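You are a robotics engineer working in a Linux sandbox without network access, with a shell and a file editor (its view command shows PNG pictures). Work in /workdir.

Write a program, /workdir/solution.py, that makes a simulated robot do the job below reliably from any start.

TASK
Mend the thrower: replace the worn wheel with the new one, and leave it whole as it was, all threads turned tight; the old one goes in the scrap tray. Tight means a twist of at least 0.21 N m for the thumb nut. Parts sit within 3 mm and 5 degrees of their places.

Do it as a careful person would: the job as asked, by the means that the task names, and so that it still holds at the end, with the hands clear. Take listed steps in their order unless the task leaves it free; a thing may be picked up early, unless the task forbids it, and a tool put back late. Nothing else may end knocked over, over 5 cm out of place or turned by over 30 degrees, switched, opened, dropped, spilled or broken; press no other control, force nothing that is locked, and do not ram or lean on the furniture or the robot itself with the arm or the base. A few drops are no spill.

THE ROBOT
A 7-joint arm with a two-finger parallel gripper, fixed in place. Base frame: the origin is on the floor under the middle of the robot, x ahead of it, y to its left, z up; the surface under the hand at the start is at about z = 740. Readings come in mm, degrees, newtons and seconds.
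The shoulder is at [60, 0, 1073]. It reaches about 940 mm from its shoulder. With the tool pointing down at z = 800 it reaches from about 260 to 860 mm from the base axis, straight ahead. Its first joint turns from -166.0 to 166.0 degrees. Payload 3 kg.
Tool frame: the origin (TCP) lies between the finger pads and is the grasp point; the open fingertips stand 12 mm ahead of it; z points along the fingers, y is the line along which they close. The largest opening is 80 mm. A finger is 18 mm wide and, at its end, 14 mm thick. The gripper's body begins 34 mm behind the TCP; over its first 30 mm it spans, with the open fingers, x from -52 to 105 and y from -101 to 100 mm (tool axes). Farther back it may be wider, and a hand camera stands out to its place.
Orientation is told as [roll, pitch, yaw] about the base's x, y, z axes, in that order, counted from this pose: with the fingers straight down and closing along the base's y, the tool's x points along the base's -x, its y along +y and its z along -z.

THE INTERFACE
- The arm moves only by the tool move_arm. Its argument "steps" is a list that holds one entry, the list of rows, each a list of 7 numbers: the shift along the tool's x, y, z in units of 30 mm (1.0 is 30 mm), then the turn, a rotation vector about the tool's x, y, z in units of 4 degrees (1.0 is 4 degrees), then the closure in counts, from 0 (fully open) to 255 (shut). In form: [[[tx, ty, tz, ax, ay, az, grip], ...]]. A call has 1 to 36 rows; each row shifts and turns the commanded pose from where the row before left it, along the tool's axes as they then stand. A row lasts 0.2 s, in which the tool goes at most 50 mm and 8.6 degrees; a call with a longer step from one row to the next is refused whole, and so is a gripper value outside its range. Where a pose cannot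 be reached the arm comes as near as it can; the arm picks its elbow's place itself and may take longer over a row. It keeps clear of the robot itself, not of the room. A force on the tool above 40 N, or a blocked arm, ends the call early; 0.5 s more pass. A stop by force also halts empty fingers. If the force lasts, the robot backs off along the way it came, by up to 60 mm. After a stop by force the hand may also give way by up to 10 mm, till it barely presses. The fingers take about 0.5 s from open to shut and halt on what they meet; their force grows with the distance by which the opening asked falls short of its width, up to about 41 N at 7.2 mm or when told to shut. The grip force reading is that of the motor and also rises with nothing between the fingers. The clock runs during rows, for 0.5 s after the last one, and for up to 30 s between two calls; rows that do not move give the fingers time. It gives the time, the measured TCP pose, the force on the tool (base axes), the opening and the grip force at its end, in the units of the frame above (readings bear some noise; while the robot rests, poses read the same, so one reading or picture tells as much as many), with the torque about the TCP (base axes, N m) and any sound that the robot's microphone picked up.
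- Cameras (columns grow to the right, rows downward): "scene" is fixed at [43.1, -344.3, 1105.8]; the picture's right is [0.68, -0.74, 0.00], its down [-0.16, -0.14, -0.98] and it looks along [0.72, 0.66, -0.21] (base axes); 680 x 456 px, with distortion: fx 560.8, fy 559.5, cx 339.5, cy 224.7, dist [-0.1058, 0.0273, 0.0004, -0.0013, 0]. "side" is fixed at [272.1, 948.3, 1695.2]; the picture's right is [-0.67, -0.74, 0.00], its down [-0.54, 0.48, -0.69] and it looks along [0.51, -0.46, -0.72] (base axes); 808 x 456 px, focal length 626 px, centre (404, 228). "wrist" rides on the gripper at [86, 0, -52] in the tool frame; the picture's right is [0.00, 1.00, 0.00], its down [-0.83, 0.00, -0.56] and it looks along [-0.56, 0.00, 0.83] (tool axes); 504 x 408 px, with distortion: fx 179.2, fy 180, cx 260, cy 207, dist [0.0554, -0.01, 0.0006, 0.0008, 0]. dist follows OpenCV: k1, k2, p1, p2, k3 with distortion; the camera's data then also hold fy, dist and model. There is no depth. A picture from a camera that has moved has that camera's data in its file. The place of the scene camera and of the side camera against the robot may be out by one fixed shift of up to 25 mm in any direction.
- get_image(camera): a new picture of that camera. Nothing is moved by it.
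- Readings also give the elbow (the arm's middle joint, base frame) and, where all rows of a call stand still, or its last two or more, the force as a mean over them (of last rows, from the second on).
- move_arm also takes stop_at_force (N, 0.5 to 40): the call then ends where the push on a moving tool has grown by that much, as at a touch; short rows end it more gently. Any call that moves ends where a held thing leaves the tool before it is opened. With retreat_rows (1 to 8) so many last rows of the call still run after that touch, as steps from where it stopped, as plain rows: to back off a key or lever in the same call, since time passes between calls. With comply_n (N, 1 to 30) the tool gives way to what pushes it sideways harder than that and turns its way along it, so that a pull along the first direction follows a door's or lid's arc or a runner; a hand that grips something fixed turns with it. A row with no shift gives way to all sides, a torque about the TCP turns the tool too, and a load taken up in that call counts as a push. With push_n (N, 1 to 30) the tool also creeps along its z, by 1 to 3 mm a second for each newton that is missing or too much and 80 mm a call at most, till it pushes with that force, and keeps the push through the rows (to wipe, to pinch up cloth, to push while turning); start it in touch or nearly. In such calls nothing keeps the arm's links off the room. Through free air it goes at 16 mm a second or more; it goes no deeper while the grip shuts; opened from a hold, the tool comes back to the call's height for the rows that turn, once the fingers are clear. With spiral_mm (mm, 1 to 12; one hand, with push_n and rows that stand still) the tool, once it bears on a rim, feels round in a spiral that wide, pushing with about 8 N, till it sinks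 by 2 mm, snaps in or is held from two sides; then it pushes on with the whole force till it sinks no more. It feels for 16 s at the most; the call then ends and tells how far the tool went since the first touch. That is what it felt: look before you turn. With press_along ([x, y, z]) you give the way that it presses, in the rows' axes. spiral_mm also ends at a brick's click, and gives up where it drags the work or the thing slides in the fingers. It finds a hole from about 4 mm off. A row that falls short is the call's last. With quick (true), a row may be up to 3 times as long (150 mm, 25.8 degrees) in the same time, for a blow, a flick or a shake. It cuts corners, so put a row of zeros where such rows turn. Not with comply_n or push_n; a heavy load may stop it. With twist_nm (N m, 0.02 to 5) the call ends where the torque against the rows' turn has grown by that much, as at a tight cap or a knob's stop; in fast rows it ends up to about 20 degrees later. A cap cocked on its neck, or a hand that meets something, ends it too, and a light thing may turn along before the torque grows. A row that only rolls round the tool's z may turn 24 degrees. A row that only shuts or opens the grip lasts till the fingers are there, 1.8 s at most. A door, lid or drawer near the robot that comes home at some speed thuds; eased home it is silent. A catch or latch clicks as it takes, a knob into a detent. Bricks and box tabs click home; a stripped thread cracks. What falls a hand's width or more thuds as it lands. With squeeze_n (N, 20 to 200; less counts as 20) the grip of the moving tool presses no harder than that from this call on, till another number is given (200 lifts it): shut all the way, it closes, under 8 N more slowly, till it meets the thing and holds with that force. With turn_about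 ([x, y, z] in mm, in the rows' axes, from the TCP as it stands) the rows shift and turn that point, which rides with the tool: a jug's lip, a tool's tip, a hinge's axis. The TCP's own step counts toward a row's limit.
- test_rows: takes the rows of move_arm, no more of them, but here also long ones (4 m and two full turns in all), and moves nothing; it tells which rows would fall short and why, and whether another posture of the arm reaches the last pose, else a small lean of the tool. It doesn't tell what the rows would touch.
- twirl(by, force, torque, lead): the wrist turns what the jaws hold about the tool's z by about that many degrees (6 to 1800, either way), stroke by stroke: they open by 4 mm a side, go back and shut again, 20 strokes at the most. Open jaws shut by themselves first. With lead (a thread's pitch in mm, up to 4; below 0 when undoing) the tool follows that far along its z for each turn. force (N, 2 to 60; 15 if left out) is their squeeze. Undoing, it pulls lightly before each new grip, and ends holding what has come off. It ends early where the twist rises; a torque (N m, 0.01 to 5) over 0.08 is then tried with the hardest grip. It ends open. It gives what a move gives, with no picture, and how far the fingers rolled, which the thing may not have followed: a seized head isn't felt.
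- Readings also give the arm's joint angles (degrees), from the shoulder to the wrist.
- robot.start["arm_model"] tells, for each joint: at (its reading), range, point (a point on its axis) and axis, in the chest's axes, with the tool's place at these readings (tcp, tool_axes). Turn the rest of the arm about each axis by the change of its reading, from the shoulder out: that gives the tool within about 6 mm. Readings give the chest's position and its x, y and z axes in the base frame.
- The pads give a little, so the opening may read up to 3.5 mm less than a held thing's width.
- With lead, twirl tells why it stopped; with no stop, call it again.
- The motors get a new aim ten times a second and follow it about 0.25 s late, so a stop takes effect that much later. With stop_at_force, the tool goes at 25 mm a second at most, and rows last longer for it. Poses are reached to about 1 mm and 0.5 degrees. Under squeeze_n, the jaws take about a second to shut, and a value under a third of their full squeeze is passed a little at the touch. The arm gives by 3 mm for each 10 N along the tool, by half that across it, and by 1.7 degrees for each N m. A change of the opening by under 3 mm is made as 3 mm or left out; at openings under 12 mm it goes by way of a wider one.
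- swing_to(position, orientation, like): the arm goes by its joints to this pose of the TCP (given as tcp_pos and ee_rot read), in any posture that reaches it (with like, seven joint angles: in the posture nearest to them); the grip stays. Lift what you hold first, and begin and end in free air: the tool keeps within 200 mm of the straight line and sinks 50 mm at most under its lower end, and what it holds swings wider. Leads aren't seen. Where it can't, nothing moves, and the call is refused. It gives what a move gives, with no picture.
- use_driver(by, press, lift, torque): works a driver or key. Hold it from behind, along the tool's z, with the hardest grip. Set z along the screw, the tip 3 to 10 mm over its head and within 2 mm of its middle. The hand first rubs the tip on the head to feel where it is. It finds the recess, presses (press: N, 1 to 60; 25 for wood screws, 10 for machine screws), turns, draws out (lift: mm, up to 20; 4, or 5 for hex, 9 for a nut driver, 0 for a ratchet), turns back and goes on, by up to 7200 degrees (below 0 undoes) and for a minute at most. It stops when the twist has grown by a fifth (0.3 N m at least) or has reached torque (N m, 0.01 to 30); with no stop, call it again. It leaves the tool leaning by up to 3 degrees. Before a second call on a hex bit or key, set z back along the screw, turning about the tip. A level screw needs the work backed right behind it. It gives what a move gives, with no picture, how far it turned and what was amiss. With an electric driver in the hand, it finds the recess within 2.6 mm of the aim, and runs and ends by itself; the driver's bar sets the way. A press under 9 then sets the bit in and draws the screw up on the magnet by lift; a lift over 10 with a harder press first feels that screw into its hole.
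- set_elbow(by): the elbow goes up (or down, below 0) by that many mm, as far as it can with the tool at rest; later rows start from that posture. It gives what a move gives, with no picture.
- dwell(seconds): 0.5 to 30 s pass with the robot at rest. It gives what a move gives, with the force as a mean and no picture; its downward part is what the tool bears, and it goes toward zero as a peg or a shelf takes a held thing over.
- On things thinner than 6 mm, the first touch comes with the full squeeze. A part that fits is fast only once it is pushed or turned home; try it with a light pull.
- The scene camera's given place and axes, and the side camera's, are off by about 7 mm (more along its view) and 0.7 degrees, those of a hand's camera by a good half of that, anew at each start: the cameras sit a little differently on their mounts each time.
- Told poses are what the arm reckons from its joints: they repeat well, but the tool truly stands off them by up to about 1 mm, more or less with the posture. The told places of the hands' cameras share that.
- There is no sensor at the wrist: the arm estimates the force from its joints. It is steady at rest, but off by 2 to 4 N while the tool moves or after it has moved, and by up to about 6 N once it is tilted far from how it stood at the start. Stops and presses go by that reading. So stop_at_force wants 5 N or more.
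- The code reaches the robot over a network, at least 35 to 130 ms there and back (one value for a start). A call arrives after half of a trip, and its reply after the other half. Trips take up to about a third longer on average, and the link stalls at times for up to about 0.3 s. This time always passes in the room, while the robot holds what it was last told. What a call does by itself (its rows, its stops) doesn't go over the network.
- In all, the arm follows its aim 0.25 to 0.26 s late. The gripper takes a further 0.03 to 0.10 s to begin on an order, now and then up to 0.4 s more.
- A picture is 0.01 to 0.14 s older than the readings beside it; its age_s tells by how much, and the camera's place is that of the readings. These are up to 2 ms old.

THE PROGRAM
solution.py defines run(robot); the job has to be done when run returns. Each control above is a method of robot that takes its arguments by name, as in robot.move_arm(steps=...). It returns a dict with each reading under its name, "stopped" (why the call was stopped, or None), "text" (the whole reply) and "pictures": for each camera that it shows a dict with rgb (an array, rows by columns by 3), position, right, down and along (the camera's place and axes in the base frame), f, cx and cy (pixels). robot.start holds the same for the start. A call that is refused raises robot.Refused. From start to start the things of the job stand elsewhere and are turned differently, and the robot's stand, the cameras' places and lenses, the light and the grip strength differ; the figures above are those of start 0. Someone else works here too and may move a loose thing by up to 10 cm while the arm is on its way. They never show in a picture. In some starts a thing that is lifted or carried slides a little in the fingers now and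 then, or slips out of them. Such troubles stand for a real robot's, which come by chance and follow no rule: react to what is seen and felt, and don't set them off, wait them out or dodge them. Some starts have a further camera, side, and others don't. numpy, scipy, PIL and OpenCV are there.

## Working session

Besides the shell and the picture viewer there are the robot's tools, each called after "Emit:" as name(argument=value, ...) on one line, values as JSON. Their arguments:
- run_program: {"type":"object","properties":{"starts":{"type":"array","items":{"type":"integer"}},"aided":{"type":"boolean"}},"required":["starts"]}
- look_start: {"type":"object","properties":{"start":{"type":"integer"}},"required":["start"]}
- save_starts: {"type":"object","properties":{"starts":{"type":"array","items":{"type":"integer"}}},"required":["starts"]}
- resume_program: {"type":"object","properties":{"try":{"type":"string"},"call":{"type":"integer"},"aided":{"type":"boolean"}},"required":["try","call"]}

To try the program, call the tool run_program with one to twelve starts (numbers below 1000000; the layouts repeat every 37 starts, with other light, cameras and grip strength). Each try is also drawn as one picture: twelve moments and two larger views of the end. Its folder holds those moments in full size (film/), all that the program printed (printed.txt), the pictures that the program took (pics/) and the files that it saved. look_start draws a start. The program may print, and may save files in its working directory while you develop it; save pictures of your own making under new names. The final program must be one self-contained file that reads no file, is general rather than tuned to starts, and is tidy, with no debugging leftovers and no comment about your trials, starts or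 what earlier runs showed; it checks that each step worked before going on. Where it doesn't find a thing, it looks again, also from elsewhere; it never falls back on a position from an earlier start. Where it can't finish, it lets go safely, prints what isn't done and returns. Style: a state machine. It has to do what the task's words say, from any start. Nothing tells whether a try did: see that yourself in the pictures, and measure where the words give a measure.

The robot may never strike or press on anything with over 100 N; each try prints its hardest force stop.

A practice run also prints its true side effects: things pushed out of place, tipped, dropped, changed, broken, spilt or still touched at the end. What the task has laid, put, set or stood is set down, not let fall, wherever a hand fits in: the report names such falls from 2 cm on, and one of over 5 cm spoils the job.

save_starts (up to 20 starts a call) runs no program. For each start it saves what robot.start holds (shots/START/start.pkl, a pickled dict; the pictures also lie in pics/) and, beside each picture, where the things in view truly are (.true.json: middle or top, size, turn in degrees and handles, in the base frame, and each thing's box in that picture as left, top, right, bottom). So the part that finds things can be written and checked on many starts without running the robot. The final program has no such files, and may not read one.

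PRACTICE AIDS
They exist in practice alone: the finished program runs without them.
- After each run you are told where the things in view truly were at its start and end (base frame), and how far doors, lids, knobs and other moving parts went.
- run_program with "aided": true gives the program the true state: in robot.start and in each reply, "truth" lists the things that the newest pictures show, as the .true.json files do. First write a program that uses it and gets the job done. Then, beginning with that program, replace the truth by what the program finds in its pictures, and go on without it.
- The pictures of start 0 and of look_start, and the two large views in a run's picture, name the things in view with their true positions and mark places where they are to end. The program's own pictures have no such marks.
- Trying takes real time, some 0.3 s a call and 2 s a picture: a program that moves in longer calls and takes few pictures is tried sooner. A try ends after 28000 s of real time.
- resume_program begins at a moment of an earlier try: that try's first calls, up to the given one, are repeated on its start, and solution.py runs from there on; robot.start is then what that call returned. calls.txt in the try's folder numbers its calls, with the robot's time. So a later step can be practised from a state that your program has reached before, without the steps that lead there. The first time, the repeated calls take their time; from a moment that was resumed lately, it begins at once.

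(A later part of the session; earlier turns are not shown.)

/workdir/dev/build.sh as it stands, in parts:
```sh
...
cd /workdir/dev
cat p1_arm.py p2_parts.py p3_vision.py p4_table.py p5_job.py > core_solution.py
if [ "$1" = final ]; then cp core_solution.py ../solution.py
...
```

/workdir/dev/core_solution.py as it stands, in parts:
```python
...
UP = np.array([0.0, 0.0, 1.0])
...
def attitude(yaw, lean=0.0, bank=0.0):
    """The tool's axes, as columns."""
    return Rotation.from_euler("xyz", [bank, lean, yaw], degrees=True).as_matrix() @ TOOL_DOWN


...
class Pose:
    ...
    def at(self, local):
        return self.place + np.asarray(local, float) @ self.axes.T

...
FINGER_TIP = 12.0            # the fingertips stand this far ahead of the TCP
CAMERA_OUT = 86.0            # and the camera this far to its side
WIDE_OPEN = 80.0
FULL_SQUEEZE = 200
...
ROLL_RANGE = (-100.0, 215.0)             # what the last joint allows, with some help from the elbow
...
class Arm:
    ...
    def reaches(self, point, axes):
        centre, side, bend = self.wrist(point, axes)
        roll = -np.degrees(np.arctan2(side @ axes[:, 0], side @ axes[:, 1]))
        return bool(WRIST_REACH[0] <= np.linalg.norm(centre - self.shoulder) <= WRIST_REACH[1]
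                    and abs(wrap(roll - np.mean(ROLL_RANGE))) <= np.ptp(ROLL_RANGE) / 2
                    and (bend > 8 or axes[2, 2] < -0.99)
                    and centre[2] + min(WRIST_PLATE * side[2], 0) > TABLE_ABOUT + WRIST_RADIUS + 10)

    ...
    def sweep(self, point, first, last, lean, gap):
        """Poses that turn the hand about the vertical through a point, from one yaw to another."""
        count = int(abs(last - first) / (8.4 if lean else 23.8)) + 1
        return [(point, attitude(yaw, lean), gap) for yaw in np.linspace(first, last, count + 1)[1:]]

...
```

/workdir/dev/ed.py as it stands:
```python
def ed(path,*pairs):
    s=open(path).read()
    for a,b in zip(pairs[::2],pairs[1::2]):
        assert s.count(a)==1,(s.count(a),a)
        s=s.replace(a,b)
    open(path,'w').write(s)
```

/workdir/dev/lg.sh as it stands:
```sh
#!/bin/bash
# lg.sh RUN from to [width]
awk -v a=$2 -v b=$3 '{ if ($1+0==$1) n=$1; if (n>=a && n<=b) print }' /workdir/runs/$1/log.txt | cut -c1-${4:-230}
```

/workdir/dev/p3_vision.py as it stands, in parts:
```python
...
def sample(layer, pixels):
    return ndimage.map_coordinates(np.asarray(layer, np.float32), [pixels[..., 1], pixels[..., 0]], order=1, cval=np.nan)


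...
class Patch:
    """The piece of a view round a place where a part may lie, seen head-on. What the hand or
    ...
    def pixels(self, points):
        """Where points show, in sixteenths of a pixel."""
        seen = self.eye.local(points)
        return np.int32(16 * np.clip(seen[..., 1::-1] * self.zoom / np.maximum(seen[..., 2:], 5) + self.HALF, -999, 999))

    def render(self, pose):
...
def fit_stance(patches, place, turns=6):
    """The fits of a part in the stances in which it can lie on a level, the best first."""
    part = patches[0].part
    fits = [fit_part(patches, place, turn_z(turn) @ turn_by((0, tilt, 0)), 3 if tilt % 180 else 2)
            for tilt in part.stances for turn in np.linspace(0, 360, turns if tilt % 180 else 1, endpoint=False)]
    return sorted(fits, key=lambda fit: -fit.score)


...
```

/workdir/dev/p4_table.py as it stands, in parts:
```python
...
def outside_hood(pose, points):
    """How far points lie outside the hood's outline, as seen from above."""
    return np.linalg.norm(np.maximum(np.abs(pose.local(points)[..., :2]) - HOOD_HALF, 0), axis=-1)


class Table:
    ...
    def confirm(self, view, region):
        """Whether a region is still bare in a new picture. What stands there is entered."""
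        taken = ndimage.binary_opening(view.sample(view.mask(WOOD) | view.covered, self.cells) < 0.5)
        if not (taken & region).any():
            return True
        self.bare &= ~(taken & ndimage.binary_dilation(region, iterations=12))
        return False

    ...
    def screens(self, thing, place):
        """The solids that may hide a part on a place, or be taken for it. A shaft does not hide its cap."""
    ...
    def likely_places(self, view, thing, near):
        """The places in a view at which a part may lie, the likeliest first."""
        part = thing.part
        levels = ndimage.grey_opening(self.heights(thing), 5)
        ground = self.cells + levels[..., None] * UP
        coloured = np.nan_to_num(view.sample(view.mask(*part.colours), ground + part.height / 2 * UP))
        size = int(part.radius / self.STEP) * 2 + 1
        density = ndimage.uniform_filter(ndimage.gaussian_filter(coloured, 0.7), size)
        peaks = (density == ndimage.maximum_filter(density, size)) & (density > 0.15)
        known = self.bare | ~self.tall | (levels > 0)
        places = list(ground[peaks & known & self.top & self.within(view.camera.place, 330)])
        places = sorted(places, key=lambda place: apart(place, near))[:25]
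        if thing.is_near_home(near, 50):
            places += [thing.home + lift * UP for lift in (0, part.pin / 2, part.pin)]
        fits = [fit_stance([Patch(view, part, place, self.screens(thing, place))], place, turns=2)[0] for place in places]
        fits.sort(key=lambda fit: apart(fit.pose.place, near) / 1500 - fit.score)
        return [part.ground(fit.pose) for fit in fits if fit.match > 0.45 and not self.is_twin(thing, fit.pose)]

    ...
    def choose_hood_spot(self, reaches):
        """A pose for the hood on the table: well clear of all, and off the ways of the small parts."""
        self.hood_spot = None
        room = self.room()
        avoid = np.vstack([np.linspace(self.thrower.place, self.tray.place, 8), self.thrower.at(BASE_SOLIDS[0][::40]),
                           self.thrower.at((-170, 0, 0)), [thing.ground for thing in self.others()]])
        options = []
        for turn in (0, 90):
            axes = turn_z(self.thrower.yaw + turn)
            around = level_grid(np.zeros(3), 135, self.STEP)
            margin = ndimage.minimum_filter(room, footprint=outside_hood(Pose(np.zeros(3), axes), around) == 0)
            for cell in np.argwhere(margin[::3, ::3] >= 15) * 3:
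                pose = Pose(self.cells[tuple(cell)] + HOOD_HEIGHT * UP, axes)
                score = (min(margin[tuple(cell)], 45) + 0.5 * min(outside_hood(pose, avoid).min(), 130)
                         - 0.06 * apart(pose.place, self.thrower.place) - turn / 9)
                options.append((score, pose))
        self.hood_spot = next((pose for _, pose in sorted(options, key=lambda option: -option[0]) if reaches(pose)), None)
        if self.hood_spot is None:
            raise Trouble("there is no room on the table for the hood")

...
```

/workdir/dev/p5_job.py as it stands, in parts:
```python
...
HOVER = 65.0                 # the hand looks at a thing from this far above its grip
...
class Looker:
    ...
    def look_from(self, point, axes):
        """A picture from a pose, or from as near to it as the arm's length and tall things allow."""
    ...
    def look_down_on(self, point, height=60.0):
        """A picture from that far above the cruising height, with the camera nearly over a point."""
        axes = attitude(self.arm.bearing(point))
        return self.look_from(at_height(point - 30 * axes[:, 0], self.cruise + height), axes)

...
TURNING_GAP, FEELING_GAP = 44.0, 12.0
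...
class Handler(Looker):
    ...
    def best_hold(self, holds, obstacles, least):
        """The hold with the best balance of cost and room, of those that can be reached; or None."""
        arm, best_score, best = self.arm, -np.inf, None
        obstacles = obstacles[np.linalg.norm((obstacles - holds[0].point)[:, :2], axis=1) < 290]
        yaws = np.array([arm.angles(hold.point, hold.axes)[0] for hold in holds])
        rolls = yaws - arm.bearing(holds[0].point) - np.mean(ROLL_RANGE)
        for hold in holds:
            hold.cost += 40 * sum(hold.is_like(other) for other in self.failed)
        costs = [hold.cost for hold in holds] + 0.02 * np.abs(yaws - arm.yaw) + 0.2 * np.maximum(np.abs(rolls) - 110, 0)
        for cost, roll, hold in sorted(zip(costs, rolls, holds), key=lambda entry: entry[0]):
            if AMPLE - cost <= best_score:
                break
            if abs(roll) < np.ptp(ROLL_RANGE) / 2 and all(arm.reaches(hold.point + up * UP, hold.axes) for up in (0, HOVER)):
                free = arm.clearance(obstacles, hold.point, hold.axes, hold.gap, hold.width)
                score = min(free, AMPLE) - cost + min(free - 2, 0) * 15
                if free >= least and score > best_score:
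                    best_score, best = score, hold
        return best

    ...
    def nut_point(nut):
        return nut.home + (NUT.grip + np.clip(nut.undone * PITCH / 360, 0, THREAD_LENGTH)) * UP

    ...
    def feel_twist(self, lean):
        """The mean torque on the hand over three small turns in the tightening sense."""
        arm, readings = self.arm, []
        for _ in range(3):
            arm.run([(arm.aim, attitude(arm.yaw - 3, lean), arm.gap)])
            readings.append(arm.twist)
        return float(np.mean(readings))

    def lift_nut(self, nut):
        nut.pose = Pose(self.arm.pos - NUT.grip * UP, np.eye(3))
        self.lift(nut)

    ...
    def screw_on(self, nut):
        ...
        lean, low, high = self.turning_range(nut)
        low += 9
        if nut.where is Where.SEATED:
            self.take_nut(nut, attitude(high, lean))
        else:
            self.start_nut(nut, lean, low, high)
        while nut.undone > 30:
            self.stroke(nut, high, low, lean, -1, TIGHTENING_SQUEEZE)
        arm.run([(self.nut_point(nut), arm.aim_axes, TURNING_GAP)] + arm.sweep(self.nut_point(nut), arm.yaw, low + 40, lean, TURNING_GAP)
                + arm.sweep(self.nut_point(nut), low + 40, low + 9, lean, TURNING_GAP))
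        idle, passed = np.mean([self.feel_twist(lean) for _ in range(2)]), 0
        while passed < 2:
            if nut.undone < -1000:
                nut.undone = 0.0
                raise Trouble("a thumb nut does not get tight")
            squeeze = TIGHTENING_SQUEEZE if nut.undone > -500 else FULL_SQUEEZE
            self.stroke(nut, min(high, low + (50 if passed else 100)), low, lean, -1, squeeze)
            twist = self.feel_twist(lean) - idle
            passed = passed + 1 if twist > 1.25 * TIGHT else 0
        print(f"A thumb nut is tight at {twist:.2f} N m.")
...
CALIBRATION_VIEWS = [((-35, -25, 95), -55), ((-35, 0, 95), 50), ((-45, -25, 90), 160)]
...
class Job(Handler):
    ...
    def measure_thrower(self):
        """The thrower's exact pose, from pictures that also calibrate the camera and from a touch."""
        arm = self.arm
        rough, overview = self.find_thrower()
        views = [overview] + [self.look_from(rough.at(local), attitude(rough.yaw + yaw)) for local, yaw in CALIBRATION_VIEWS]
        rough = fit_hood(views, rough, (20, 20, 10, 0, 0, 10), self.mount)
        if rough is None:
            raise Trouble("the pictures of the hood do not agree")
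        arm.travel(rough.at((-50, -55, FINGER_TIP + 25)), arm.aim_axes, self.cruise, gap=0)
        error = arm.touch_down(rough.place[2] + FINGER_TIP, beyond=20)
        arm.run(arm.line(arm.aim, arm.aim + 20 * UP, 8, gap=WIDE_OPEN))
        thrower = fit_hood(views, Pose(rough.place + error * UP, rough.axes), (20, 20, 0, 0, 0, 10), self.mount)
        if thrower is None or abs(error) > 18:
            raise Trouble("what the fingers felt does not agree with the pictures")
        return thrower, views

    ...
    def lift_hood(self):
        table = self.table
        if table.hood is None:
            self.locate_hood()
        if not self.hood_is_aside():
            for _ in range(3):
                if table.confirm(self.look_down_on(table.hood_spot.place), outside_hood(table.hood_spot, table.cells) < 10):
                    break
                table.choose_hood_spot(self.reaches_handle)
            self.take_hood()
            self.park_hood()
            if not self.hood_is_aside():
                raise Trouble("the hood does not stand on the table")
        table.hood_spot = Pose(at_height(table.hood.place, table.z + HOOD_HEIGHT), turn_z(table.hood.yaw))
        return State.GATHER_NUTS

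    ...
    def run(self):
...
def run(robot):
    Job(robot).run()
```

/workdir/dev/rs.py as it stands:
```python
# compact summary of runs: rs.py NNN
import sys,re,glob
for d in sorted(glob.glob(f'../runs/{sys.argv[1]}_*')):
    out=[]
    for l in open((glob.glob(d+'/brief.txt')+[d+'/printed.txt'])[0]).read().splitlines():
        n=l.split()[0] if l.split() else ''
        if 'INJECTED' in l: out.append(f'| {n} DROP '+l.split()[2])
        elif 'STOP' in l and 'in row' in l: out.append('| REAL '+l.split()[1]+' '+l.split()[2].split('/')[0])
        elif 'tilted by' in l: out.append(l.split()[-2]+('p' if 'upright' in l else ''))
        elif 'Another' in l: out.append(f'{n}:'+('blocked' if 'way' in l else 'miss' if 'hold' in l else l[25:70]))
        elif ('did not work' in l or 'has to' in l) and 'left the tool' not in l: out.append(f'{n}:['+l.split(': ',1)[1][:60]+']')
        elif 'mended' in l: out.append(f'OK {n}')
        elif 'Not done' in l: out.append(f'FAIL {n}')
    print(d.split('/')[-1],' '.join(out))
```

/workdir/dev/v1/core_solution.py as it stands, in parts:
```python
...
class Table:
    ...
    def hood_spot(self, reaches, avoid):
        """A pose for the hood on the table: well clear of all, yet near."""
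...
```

```bash
cd /workdir/dev; python - <<'E'
from ed import ed
ed('p1_arm.py',"CAMERA_OUT = 86.0            # and the camera this far to its side\n","")
ed('p3_vision.py',
"""    return ndimage.map_coordinates(np.asarray(layer, np.float32), [pixels[..., 1], pixels[..., 0]], order=1, cval=np.nan)
""","""    rows, columns = pixels[..., 1], pixels[..., 0]
    return ndimage.map_coordinates(np.asarray(layer, np.float32), [rows, columns], order=1, cval=np.nan)
""",
"""        return np.int32(16 * np.clip(seen[..., 1::-1] * self.zoom / np.maximum(seen[..., 2:], 5) + self.HALF, -999, 999))
""","""        flat = seen[..., 1::-1] * self.zoom / np.maximum(seen[..., 2:], 5)
        return np.int32(16 * np.clip(flat + self.HALF, -999, 999))
""")
ed('p4_table.py',
"""        fits = [fit_stance([Patch(view, part, place, self.screens(thing, place))], place, turns=2)[0] for place in places]
""","""        fits = [fit_stance([Patch(view, part, place, self.screens(thing, place))], place, turns=2)[0]
                for place in places]
""",
"""        self.hood_spot = next((pose for _, pose in sorted(options, key=lambda option: -option[0]) if reaches(pose)), None)
""","""        options.sort(key=lambda option: -option[0])
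        self.hood_spot = next((pose for _, pose in options if reaches(pose)), None)
""")
ed('p5_job.py',
"""            if abs(roll) < np.ptp(ROLL_RANGE) / 2 and all(arm.reaches(hold.point + up * UP, hold.axes) for up in (0, HOVER)):
""","""            if (abs(roll) < np.ptp(ROLL_RANGE) / 2
                    and all(arm.reaches(hold.point + up * UP, hold.axes) for up in (0, HOVER))):
""",
"""        arm.run([(self.nut_point(nut), arm.aim_axes, TURNING_GAP)] + arm.sweep(self.nut_point(nut), arm.yaw, low + 40, lean, TURNING_GAP)
                + arm.sweep(self.nut_point(nut), low + 40, low + 9, lean, TURNING_GAP))
        idle, passed = np.mean([self.feel_twist(lean) for _ in range(2)]), 0
""","""        idle, passed = self.idle_twist(self.nut_point(nut), low + 9, lean), 0
""",
'''    def lift_nut(self, nut):
''','''    def idle_twist(self, point, yaw, lean):
        """What the torque reads near a yaw while the open fingers turn round a nut."""
        arm = self.arm
        arm.run([(point, arm.aim_axes, TURNING_GAP)] + arm.sweep(point, arm.yaw, yaw + 31, lean, TURNING_GAP)
                + arm.sweep(point, yaw + 31, yaw, lean, TURNING_GAP))
        return np.mean([self.feel_twist(lean) for _ in range(2)])

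    def lift_nut(self, nut):
''',
"""        views = [overview] + [self.look_from(rough.at(local), attitude(rough.yaw + yaw)) for local, yaw in CALIBRATION_VIEWS]
""","""        views = [overview] + [self.look_from(rough.at(local), attitude(rough.yaw + yaw))
                              for local, yaw in CALIBRATION_VIEWS]
""",
"""                if table.confirm(self.look_down_on(table.hood_spot.place), outside_hood(table.hood_spot, table.cells) < 10):
""","""                view = self.look_down_on(table.hood_spot.place)
                if table.confirm(view, outside_hood(table.hood_spot, table.cells) < 10):
""")
E
./build.sh; awk 'length>120{print FILENAME":"FNR": "length}' core_solution.py; cat drops.py
```

```text
SEED=3
TORTURE=0
CHANCE=0.2
NEAR=0.12
EARLY=0.06
DROPS={}
```

Emit:
run_program(starts=[153,165,174,183,196,197,198,199], aided=true)

```text
start 153: the program ran to its end; ended at 1127 s after 527 calls; force stops 0; side effects: thrower spacer1 on the floor; picture: runs/032_start153/film.png
truly, at the start (base frame, mm): drive wheel middle [600.0, 457.0, 809.0], turned -90.0 degrees; new wheel middle [730.0, 201.0, 754.0], turned 67.0 degrees; blue hood middle [625.0, 400.0, 831.0], turned -90.0 degrees; thumb nut middle [681.0, 472.0, 867.0], turned -90.0 degrees; thumb nut middle [681.0, 328.0, 867.0], turned -90.0 degrees; thrower scrap top [715.0, -20.0, 744.0], turned -90.0 degrees
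truly, at the end (base frame, mm): new wheel middle [600.0, 343.0, 809.0], turned 84.0 degrees; blue hood middle [470.0, 81.0, 788.0], turned -90.0 degrees; shaft cap middle [476.0, 331.0, 747.0], turned -106.0 degrees; thumb nut middle [434.0, 490.0, 752.0], turned 73.0 degrees; thumb nut middle [415.0, 390.0, 752.0], turned 70.0 degrees; worn wheel middle [716.0, -20.0, 758.0], turned -91.0 degrees; thrower scrap top [716.0, -20.0, 744.0], turned -90.0 degrees; scrap tray middle [716.0, -20.0, 755.0], turned -90.0 degrees; tennis ball middle [935.0, -85.0, 776.0], turned -90.0 degrees; tennis ball middle [940.0, 0.0, 776.0], turned -90.0 degrees

start 165: the program ran to its end; ended at 1339 s after 520 calls; force stops 0; side effects: none; picture: runs/032_start165/film.png
truly, at the start (base frame, mm): drive wheel middle [700.0, 357.0, 809.0], turned -90.0 degrees; new wheel middle [760.0, 14.0, 754.0], turned 62.0 degrees; brass spacer middle [700.0, 243.0, 827.0], turned -90.0 degrees; blue hood middle [725.0, 300.0, 831.0], turned -90.0 degrees; thumb nut middle [781.0, 372.0, 867.0], turned -90.0 degrees; thumb nut middle [781.0, 228.0, 867.0], turned -90.0 degrees; worn wheel middle [700.0, 243.0, 809.0], turned -90.0 degrees; thrower scrap top [815.0, -120.0, 744.0], turned -90.0 degrees
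truly, at the end (base frame, mm): new wheel middle [700.0, 243.0, 809.0], turned 152.0 degrees; brass spacer middle [700.0, 243.0, 827.0], turned -88.0 degrees; blue hood middle [726.0, 300.0, 831.0], turned -90.0 degrees; thumb nut middle [781.0, 372.0, 867.0], turned -39.0 degrees; thumb nut middle [781.0, 228.0, 867.0], turned -133.0 degrees; worn wheel middle [815.0, -121.0, 758.0], turned -87.0 degrees; thrower scrap top [815.0, -120.0, 744.0], turned -90.0 degrees; ball thrower leaflet middle [1004.0, 643.0, 873.0], turned -89.0 degrees

start 174: the program ran to its end; ended at 1043 s after 453 calls; force stops 0; side effects: none; picture: runs/032_start174/film.png
truly, at the start (base frame, mm): drive wheel middle [600.0, 357.0, 809.0], turned -90.0 degrees; new wheel middle [651.0, 83.0, 754.0], turned -130.0 degrees; brass spacer middle [600.0, 243.0, 827.0], turned -90.0 degrees; blue hood middle [625.0, 300.0, 831.0], turned -90.0 degrees; thumb nut middle [681.0, 372.0, 867.0], turned -90.0 degrees; thumb nut middle [681.0, 228.0, 867.0], turned -90.0 degrees; worn wheel middle [600.0, 243.0, 809.0], turned -90.0 degrees; thrower scrap top [715.0, -120.0, 744.0], turned -90.0 degrees
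truly, at the end (base frame, mm):

start 183: the program ran to its end; ended at 851 s after 359 calls; force stops 0; side effects: none; picture: runs/032_start183/film.png
truly, at the start (base frame, mm): new wheel middle [611.0, 91.0, 754.0], turned -95.0 degrees; blue hood middle [675.0, 350.0, 831.0], turned -90.0 degrees; thumb nut middle [731.0, 422.0, 867.0], turned -90.0 degrees; thumb nut middle [731.0, 278.0, 867.0], turned -90.0 degrees; worn wheel middle [650.0, 293.0, 809.0], turned -90.0 degrees; thrower scrap top [780.0, 153.0, 744.0], turned -106.0 degrees
truly, at the end (base frame, mm): new wheel middle [650.0, 293.0, 809.0], turned -92.0 degrees; blue hood middle [675.0, 350.0, 831.0], turned -90.0 degrees; thumb nut middle [731.0, 422.0, 867.0], turned -32.0 degrees; thumb nut middle [731.0, 278.0, 867.0], turned 67.0 degrees; worn wheel middle [779.0, 153.0, 758.0], turned -71.0 degrees; thrower scrap top [781.0, 153.0, 744.0], turned -106.0 degrees; scrap tray middle [781.0, 153.0, 755.0], turned -106.0 degrees; ball thrower leaflet middle [979.0, 601.0, 873.0], turned -88.0 degrees

start 196: the program ran to its end; ended at 855 s after 372 calls; force stops 0; side effects: none; picture: runs/032_start196/film.png
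truly, at the start (base frame, mm): drive wheel middle [600.0, 407.0, 809.0], turned -90.0 degrees; new wheel middle [475.0, 61.0, 754.0], turned -134.0 degrees; blue hood middle [625.0, 350.0, 831.0], turned -90.0 degrees; thumb nut middle [681.0, 422.0, 867.0], turned -90.0 degrees; thumb nut middle [681.0, 278.0, 867.0], turned -90.0 degrees; thrower scrap top [694.0, 148.0, 744.0], turned 82.0 degrees
truly, at the end (base frame, mm): new wheel middle [600.0, 293.0, 809.0], turned -151.0 degrees; blue hood middle [626.0, 350.0, 831.0], turned -90.0 degrees; thumb nut middle [681.0, 422.0, 867.0], turned -100.0 degrees; thumb nut middle [681.0, 278.0, 867.0], turned -157.0 degrees; worn wheel middle [695.0, 149.0, 758.0], turned -100.0 degrees; thrower scrap top [694.0, 148.0, 744.0], turned 82.0 degrees; scrap tray middle [694.0, 148.0, 755.0], turned 82.0 degrees; ball thrower leaflet middle [908.0, 581.0, 873.0], turned -83.0 degrees

start 197: the program ran to its end; ended at 1423 s after 618 calls; force stops 0; side effects: none; picture: runs/032_start197/film.png
truly, at the start (base frame, mm): drive wheel middle [600.0, 457.0, 809.0], turned -90.0 degrees; new wheel middle [537.0, 182.0, 754.0], turned -10.0 degrees; blue hood middle [625.0, 400.0, 831.0], turned -90.0 degrees; thumb nut middle [681.0, 472.0, 867.0], turned -90.0 degrees; thumb nut middle [681.0, 328.0, 867.0], turned -90.0 degrees; worn wheel middle [600.0, 343.0, 809.0], turned -90.0 degrees; thrower scrap top [715.0, -20.0, 744.0], turned -90.0 degrees
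truly, at the end (base frame, mm): new wheel middle [601.0, 343.0, 809.0], turned -30.0 degrees; blue hood middle [625.0, 401.0, 831.0], turned -90.0 degrees; thumb nut middle [681.0, 472.0, 867.0], turned -163.0 degrees; thumb nut middle [681.0, 328.0, 867.0], turned 64.0 degrees; worn wheel middle [717.0, -19.0, 758.0], turned 145.0 degrees; thrower scrap top [715.0, -20.0, 744.0], turned -90.0 degrees; ball thrower leaflet middle [931.0, 711.0, 873.0], turned -93.0 degrees

start 198: the program ran to its end; ended at 896 s after 376 calls; force stops 0; side effects: none; picture: runs/032_start198/film.png
truly, at the start (base frame, mm): new wheel middle [570.0, 31.0, 754.0], turned -121.0 degrees; brass spacer middle [650.0, 243.0, 827.0], turned -90.0 degrees; blue hood middle [675.0, 300.0, 831.0], turned -90.0 degrees; thumb nut middle [731.0, 372.0, 867.0], turned -90.0 degrees; thumb nut middle [731.0, 228.0, 867.0], turned -90.0 degrees; worn wheel middle [650.0, 243.0, 809.0], turned -90.0 degrees; thrower scrap top [765.0, -120.0, 744.0], turned -90.0 degrees
truly, at the end (base frame, mm): new wheel middle [650.0, 243.0, 809.0], turned -89.0 degrees; brass spacer middle [650.0, 243.0, 827.0], turned 57.0 degrees; blue hood middle [676.0, 300.0, 831.0], turned -90.0 degrees; thumb nut middle [731.0, 372.0, 867.0], turned -151.0 degrees; thumb nut middle [731.0, 228.0, 867.0], turned 60.0 degrees; worn wheel middle [764.0, -123.0, 758.0], turned -90.0 degrees; thrower scrap top [766.0, -120.0, 744.0], turned -90.0 degrees; ball thrower leaflet middle [1002.0, 562.0, 873.0], turned -87.0 degrees

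start 199: the program ran to its end; ended at 1500 s after 589 calls; force stops 0; side effects: none; picture: runs/032_start199/film.png
truly, at the start (base frame, mm): new wheel middle [694.0, 28.0, 754.0], turned 160.0 degrees; blue hood middle [725.0, 350.0, 831.0], turned -90.0 degrees; thumb nut middle [781.0, 422.0, 867.0], turned -90.0 degrees; thumb nut middle [781.0, 278.0, 867.0], turned -90.0 degrees; worn wheel middle [700.0, 293.0, 809.0], turned -90.0 degrees; thrower scrap top [815.0, -70.0, 744.0], turned -90.0 degrees
truly, at the end (base frame, mm): new wheel middle [700.0, 293.0, 809.0], turned -141.0 degrees; blue hood middle [726.0, 350.0, 831.0], turned -90.0 degrees; thumb nut middle [781.0, 422.0, 867.0], turned -78.0 degrees; thumb nut middle [781.0, 278.0, 867.0], turned 55.0 degrees; worn wheel middle [814.0, -71.0, 758.0], turned -90.0 degrees; thrower scrap top [815.0, -70.0, 744.0], turned -90.0 degrees
```

```bash
cd /workdir/dev; python rs.py 032; for d in ../runs/032_*; do echo $d; grep -h "tight at" $d/brief.txt | tr '\n' ' '; echo; done; cat ../runs/032_start153/brief.txt
```

```text
032_start153 0p | 42 DROP nut 42:[the hand does not hold the thumb nut.] 0 | 63 DROP nut 0 | 211 DROP spacer 0 0 262:[the spacer does not go on.] | 263 DROP spacer 392:[the spacer is nowhere to be seen.] 521:[the spacer is nowhere to be seen.] FAIL 523
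032_start165 0p | 43 DROP nut 180 65 | 150 DROP hood | 198 DROP spacer 0 | 227 DROP spacer | 273 DROP new 5 | 294 DROP new 0 | 351 DROP cap 0 OK 513
032_start174 0p | REAL 84 lift_hood | 131 DROP spacer | 142 DROP spacer 0 | 214 DROP spacer 0p | 350 DROP nut 180 65 OK 449
032_start183 0p | 168 DROP spacer | 180 DROP spacer 0p | 297 DROP nut 0 OK 356
032_start196 0p | 67 DROP nut 0 | 124 DROP cap 0p | 249 DROP nut 0 | 269 DROP nut | REAL 270 _on 0 OK 368
032_start197 0p | 67 DROP nut 23 167:[the thumb nut is nowhere to be seen.] 180 180 65 | 256 DROP nut 180 65 | 336 DROP spacer 0 | 371 DROP worn 3 | 446 DROP spacer | 458 DROP spacer 0p OK 612
032_start198 0p | 167 DROP spacer | 194 DROP spacer 0p | 233 DROP cap OK 373
032_start199 0p 170:[the new wheel has slid in the fingers.] 0p | 234 DROP cap 180 90 0p | 309 DROP cap 180 | REAL 347 fit_cap 347:[the hand does not hold the shaft cap.] 180 366:blocked 180 180 180 | 429 DROP cap 0p OK 586
../runs/032_start153

../runs/032_start165
435 A thumb nut is tight at 0.54 N m. 503 A thumb nut is tight at 0.28 N m. 
../runs/032_start174
336 A thumb nut is tight at 0.56 N m. 439 A thumb nut is tight at 0.60 N m. 
../runs/032_start183
283 A thumb nut is tight at 0.61 N m. 346 A thumb nut is tight at 0.61 N m. 
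../runs/032_start196
318 A thumb nut is tight at 0.56 N m. 358 A thumb nut is tight at 0.64 N m. 
../runs/032_start197
559 A thumb nut is tight at 0.56 N m. 602 A thumb nut is tight at 0.55 N m. 
../runs/032_start198
321 A thumb nut is tight at 0.36 N m. 363 A thumb nut is tight at 0.48 N m. 
../runs/032_start199
511 A thumb nut is tight at 0.57 N m. 576 A thumb nut is tight at 0.46 N m. 
27 The new wheel is upright on the table, with room round it, tilted by 0 degrees.
42 INJECTED nut [682. 330. 905.]
  STOP 42 undo_nuts/unscrew/lift_nut/lift/approach/creep stopped: the held thing left the tool; the commanded pose is now the measured one
42 That did not work: the hand does not hold the thumb nut.
56 The thumb nut is found somewhere else, tilted by 0 degrees.
63 INJECTED nut [558. 360. 918.]
  STOP 63 undo_nuts/put_aside/park/travel/cross/glide stopped: the held thing left the tool; the commanded pose is now the measured one
63 That did not work: the arm was stopped: the held thing left the tool.
77 The thumb nut is found somewhere else, tilted by 0 degrees.
211 INJECTED spacer [601. 344. 859.]
  STOP 211 fit_spacer/slip_on/touch_down/creep stopped: the held thing left the tool; the commanded pose is now the measured one
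211 That did not work: the arm was stopped: the held thing left the tool.
234 The spacer is found somewhere else, tilted by 0 degrees.
247 The spacer is found somewhere else, tilted by 0 degrees.
262 That did not work: the spacer does not go on.
263 INJECTED spacer [544. 381. 902.]
  STOP 263 recover/park/travel/cross/glide stopped: the held thing left the tool; the commanded pose is now the measured one
263 That did not work: the arm was stopped: the held thing left the tool.
392 That did not work: the spacer is nowhere to be seen.
521 That did not work: the spacer is nowhere to be seen.
523 Not done: put the spacer back; press the shaft cap on; put the hood back; turn the thumb nuts tight; check the finished work.
523 thrower (array([625.03, 401.15, 855.4 ]), 0.53) mount [-2.48 -0.28 -1.47 -0.68  0.   -0.72] clock [540. -43. 962.] 523
```

View /workdir/runs/032_start174/film.png

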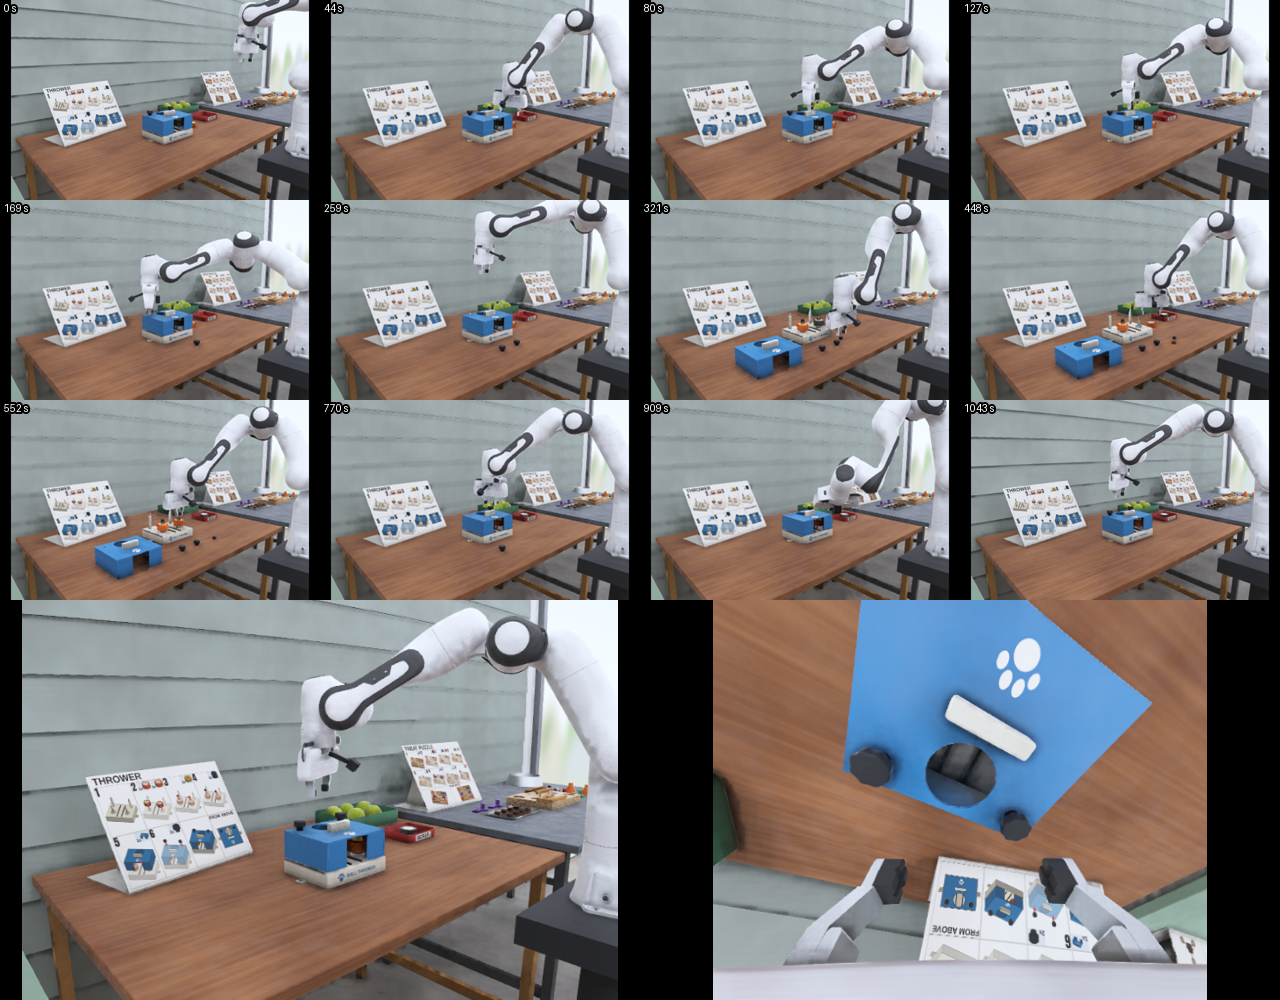

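```bash
cd /workdir/dev; ./lg.sh 032_start153 205 263 200
```

```text
205 fit_spacer/fetch/pick_up/take/approach/creep 482.5 1 p 474.9 431.0 817.6 r -0.2 -0.1 0.2 F -0.2 -2.5 0.1 Mz 0.01 op 40.7 0.0 stop=12.0  
206 fit_spacer/fetch/pick_up/take/approach/creep 485.9 14 p 474.7 431.6 753.5 r -0.2 -0.1 0.2 F -0.2 -2.6 2.9 Mz -0.14 op 40.7 0.1 stop=12.0  
207 fit_spacer/fetch/pick_up/take/set_gap 486.9 1 p 474.7 431.4 753.4 r -0.2 -0.1 0.2 F 0.0 -2.7 3.0 Mz -0.13 op 23.0 36.9 sque=200  
208 fit_spacer/fetch/pick_up/lift/approach/creep 488.3 4 p 474.4 431.0 768.1 r -0.2 -0.1 0.2 F -0.4 -1.8 -0.8 Mz -0.18 op 23.0 36.9 stop=20  
209 fit_spacer/bring_over_seat/travel/cross/glide 491.7 14 p 600.6 343.3 901.1 r -0.1 0.0 0.8 F -0.5 -3.2 -0.8 Mz -0.18 op 23.0 37.0  
210 fit_spacer/bring_over_seat/travel/approach/creep 493.5 6 p 600.8 343.8 875.4 r -0.1 0.0 0.8 F 0.8 -1.3 1.2 Mz 0.05 op 23.0 36.6 stop=12.0  
>> INJECTED spacer [601. 344. 859.]
211 fit_spacer/slip_on/touch_down/creep 497.0 18 p 601.2 343.8 859.1 r -0.1 0.0 0.8 F -0.2 -1.8 1.4 Mz -0.02 op 0.0 29.0 stop=7.0 stopped: the held thing left the tool 
>> That did not work: the arm was stopped: the held thing left the tool.
>> Next: put the spacer back.
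212 recover/free_hand/set_gap 497.9 1 p 601.2 343.8 859.0 r -0.1 0.0 0.8 F -0.2 -1.8 1.4 Mz -0.02 op 14.0 0.0 sque=200  
213 recover/free_hand/rise 499.4 4 p 600.8 343.7 901.1 r -0.1 0.0 0.8 F -1.2 -1.6 -1.5 Mz -0.32 op 14.0 0.0  
214 trieve/look_down_on/look_from/travel/cross/glide 501.0 5 p 625.2 360.4 901.0 r 0.1 -0.2 32.5 F -0.1 -2.6 1.0 Mz -0.09 op 79.8 0.0  
215 tch/pick_up/retrieve/look_down_on/look_from/look PIC brass spacer [637.0, 346.0, 786.0] y-67 t0
216 search/look_down_on/look_from/travel/cross/glide 502.4 3 p 625.8 359.8 961.4 r 0.2 -0.3 32.4 F 0.1 -2.7 -1.3 Mz -0.25 op 79.8 0.0  
217 trieve/locate/search/look_down_on/look_from/look PIC 
218 ieve/locate/examine/look_from/travel/cross/glide 505.8 7 p 647.3 538.3 901.4 r -0.1 0.2 42.2 F -1.3 -2.6 0.7 Mz -0.22 op 79.8 0.1  
219 e/locate/examine/look_from/travel/approach/creep 506.8 2 p 647.3 538.2 895.3 r -0.1 0.2 42.2 F -0.8 -2.2 2.4 Mz -0.03 op 79.8 0.0 stop=12.0  
220 h/pick_up/retrieve/locate/examine/look_from/look PIC 
221 ieve/locate/examine/look_from/travel/cross/glide 510.2 13 p 589.5 525.9 901.3 r 0.1 0.0 -37.6 F -1.6 -2.4 -0.8 Mz -0.14 op 79.8 0.1  
222 e/locate/examine/look_from/travel/approach/creep 513.0 11 p 589.6 525.4 850.6 r 0.0 0.0 -37.5 F 0.9 -2.8 2.4 Mz -0.15 op 79.8 0.0 stop=12.0  
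223 h/pick_up/retrieve/locate/examine/look_from/look PIC 
224 ieve/locate/examine/look_from/travel/cross/glide 519.9 30 p 643.1 503.3 902.2 r 0.2 -0.1 172.6 F -0.2 -1.7 -0.8 Mz -0.14 op 79.8 0.1  
225 e/locate/examine/look_from/travel/approach/creep 522.1 8 p 643.0 504.1 865.8 r 0.2 -0.1 172.6 F -1.0 -1.8 1.9 Mz -0.05 op 79.8 0.0 stop=12.0  
226 h/pick_up/retrieve/locate/examine/look_from/look PIC 
227 ieve/locate/examine/look_from/travel/cross/glide 527.9 22 p 695.4 384.4 901.6 r 0.0 -0.3 31.1 F -1.4 -0.6 0.8 Mz -0.04 op 79.8 0.1  
228 e/locate/examine/look_from/travel/approach/creep 530.3 9 p 695.0 384.4 857.7 r 0.0 -0.3 31.2 F -1.0 -1.5 1.6 Mz 0.14 op 79.8 0.1 stop=12.0  
229 h/pick_up/retrieve/locate/examine/look_from/look PIC 
230 ieve/locate/examine/look_from/travel/cross/glide 533.9 14 p 615.5 370.2 902.1 r 0.1 0.1 -48.7 F 0.4 -2.4 -0.4 Mz -0.04 op 79.8 0.0  
231 e/locate/examine/look_from/travel/approach/creep 535.7 6 p 615.2 370.5 872.2 r 0.0 0.1 -48.6 F -1.1 -2.2 1.4 Mz 0.06 op 79.8 0.0 stop=12.0  
232 h/pick_up/retrieve/locate/examine/look_from/look PIC 
233 ieve/locate/examine/look_from/travel/cross/glide 542.3 29 p 663.2 338.4 901.0 r 0.0 0.1 161.6 F -0.8 -1.2 0.4 Mz -0.21 op 79.8 0.0  
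234 h/pick_up/retrieve/locate/examine/look_from/look PIC 
>> The spacer is found somewhere else, tilted by 0 degrees.
235 fit_spacer/fetch/pick_up/travel/cross/glide 550.1 19 p 635.8 345.7 901.2 r 0.3 0.1 20.0 F 0.5 -2.8 1.2 Mz -0.11 op 40.7 0.2  
236 fit_spacer/fetch/pick_up/travel/approach/creep 552.3 8 p 636.3 345.6 861.3 r 0.3 0.1 20.1 F -0.8 -1.5 3.0 Mz -0.02 op 40.7 0.1 stop=12.0  
237 fit_spacer/fetch/pick_up/sees/look PIC 
238 search/look_down_on/look_from/travel/cross/glide 554.3 6 p 661.4 361.5 960.8 r 0.1 0.1 31.4 F 0.1 -3.0 1.7 Mz 0.08 op 79.8 0.0  
239 trieve/locate/search/look_down_on/look_from/look PIC 
240 ieve/locate/examine/look_from/travel/cross/glide 556.8 4 p 697.2 383.4 900.9 r 0.1 0.1 31.3 F -2.9 -2.9 -0.7 Mz -0.06 op 79.8 0.1  
241 e/locate/examine/look_from/travel/approach/creep 559.2 9 p 697.9 383.1 857.0 r 0.1 0.0 31.3 F -1.6 -2.7 2.2 Mz -0.08 op 79.8 0.1 stop=12.0  
242 h/pick_up/retrieve/locate/examine/look_from/look PIC 
243 ieve/locate/examine/look_from/travel/cross/glide 562.9 14 p 618.1 370.2 901.1 r -0.1 -0.2 -49.0 F 1.0 -1.1 0.5 Mz -0.05 op 79.8 0.0  
244 e/locate/examine/look_from/travel/approach/creep 564.7 6 p 618.1 369.9 872.6 r -0.1 -0.2 -48.9 F -0.1 -3.9 2.0 Mz -0.07 op 79.8 0.1 stop=12.0  
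245 h/pick_up/retrieve/locate/examine/look_from/look PIC 
246 ieve/locate/examine/look_from/travel/cross/glide 571.3 29 p 666.2 337.8 901.5 r 0.0 -0.1 161.1 F -1.0 -1.1 -0.2 Mz -0.17 op 79.8 0.2  
247 h/pick_up/retrieve/locate/examine/look_from/look PIC 
>> The spacer is found somewhere else, tilted by 0 degrees.
248 fit_spacer/fetch/pick_up/travel/cross/glide 579.0 18 p 635.5 346.1 901.0 r 0.2 -0.1 19.8 F 1.0 -3.3 0.3 Mz -0.08 op 40.7 0.0  
249 fit_spacer/fetch/pick_up/travel/approach/creep 581.2 8 p 636.2 346.0 861.2 r 0.2 -0.1 20.0 F -0.6 -1.0 0.8 Mz -0.02 op 40.7 0.0 stop=12.0  
250 fit_spacer/fetch/pick_up/sees/look PIC 
251 fit_spacer/fetch/pick_up/take/approach/creep 584.8 14 p 636.6 346.0 799.3 r 0.4 -0.2 20.1 F -2.6 -2.7 5.2 Mz 0.0 op 40.7 0.0 stop=12.0  
252 fit_spacer/fetch/pick_up/take/set_gap 585.8 1 p 637.3 346.8 799.1 r 0.2 0.1 20.1 F 0.0 0.1 4.8 Mz -0.14 op 22.8 37.1 sque=200  
253 fit_spacer/fetch/pick_up/lift/approach/creep 587.2 4 p 637.5 346.6 809.7 r 0.1 -0.1 19.8 F 4.6 0.4 -5.1 Mz -0.18 op 22.5 37.4 stop=20  
254 fit_spacer/bring_over_seat/travel/cross/glide 589.8 9 p 600.4 344.2 901.6 r -0.3 0.0 0.4 F 0.5 -1.8 0.6 Mz -0.06 op 22.1 36.9  
255 fit_spacer/bring_over_seat/travel/approach/creep 591.4 5 p 600.2 344.1 877.6 r -0.3 0.0 0.4 F -0.9 -3.1 2.7 Mz -0.02 op 22.1 36.8 stop=12.0  
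256 fit_spacer/slip_on/touch_down/creep 593.7 18 p 601.2 344.2 866.7 r -0.3 0.0 0.3 F -0.4 -2.5 0.9 Mz -0.12 op 22.1 36.7 stop=7.0 stopped in row 8: TOUCH 
257 fit_spacer/slip_on/touch_down/creep 594.9 13 p 600.9 343.8 866.6 r -0.3 0.0 0.4 F -0.5 -2.5 0.8 Mz -0.16 op 22.1 37.2 stop=7.0 stopped in row 3: TOUCH 
258 fit_spacer/slip_on/feel_for_hole 600.6 3 p 595.2 343.5 854.7 r 0.4 0.3 0.5 F -1.4 -2.2 0.9 Mz 0.09 op 22.1 37.1 push=8 spir=4 stopped in row 3: it sank and bears again, or is held from two sides 
259 fit_spacer/slip_on/touch_down/creep 601.8 8 p 595.2 343.5 854.6 r 0.4 0.3 0.5 F -1.3 -2.6 1.1 Mz 0.07 op 22.1 37.2 stop=7.0 stopped in row 3: TOUCH 
260 fit_spacer/slip_on/feel_for_hole 608.0 3 p 595.1 343.3 854.7 r 0.9 -0.2 0.3 F -1.3 -0.4 0.9 Mz 0.04 op 22.1 36.6 push=8 spir=4 stopped in row 3: it sank and bears again, or is held from two sides 
261 fit_spacer/slip_on/touch_down/creep 609.2 8 p 595.1 343.4 854.6 r 0.9 -0.1 0.3 F -1.7 -0.9 0.9 Mz -0.01 op 22.1 37.7 stop=7.0 stopped in row 3: TOUCH 
262 fit_spacer/slip_on/feel_for_hole 613.6 3 p 594.7 343.2 854.4 r 1.4 -0.8 0.3 F -1.6 1.3 1.1 Mz -0.01 op 22.1 37.2 push=8 spir=4 stopped in row 3: it sank and bears again, or is held from two sides 
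>> That did not work: the spacer does not go on.
>> Next: put the spacer back.
>> INJECTED spacer [544. 381. 902.]
263 recover/park/travel/cross/glide 616.9 11 p 543.8 380.8 901.9 r 1.0 -0.5 0.2 F 0.3 -2.4 -3.0 Mz -0.23 op 0.0 28.3 stopped: the held thing left the tool 
>> That did not work: the arm was stopped: the held thing left the tool.
>> Next: put the spacer back.
```

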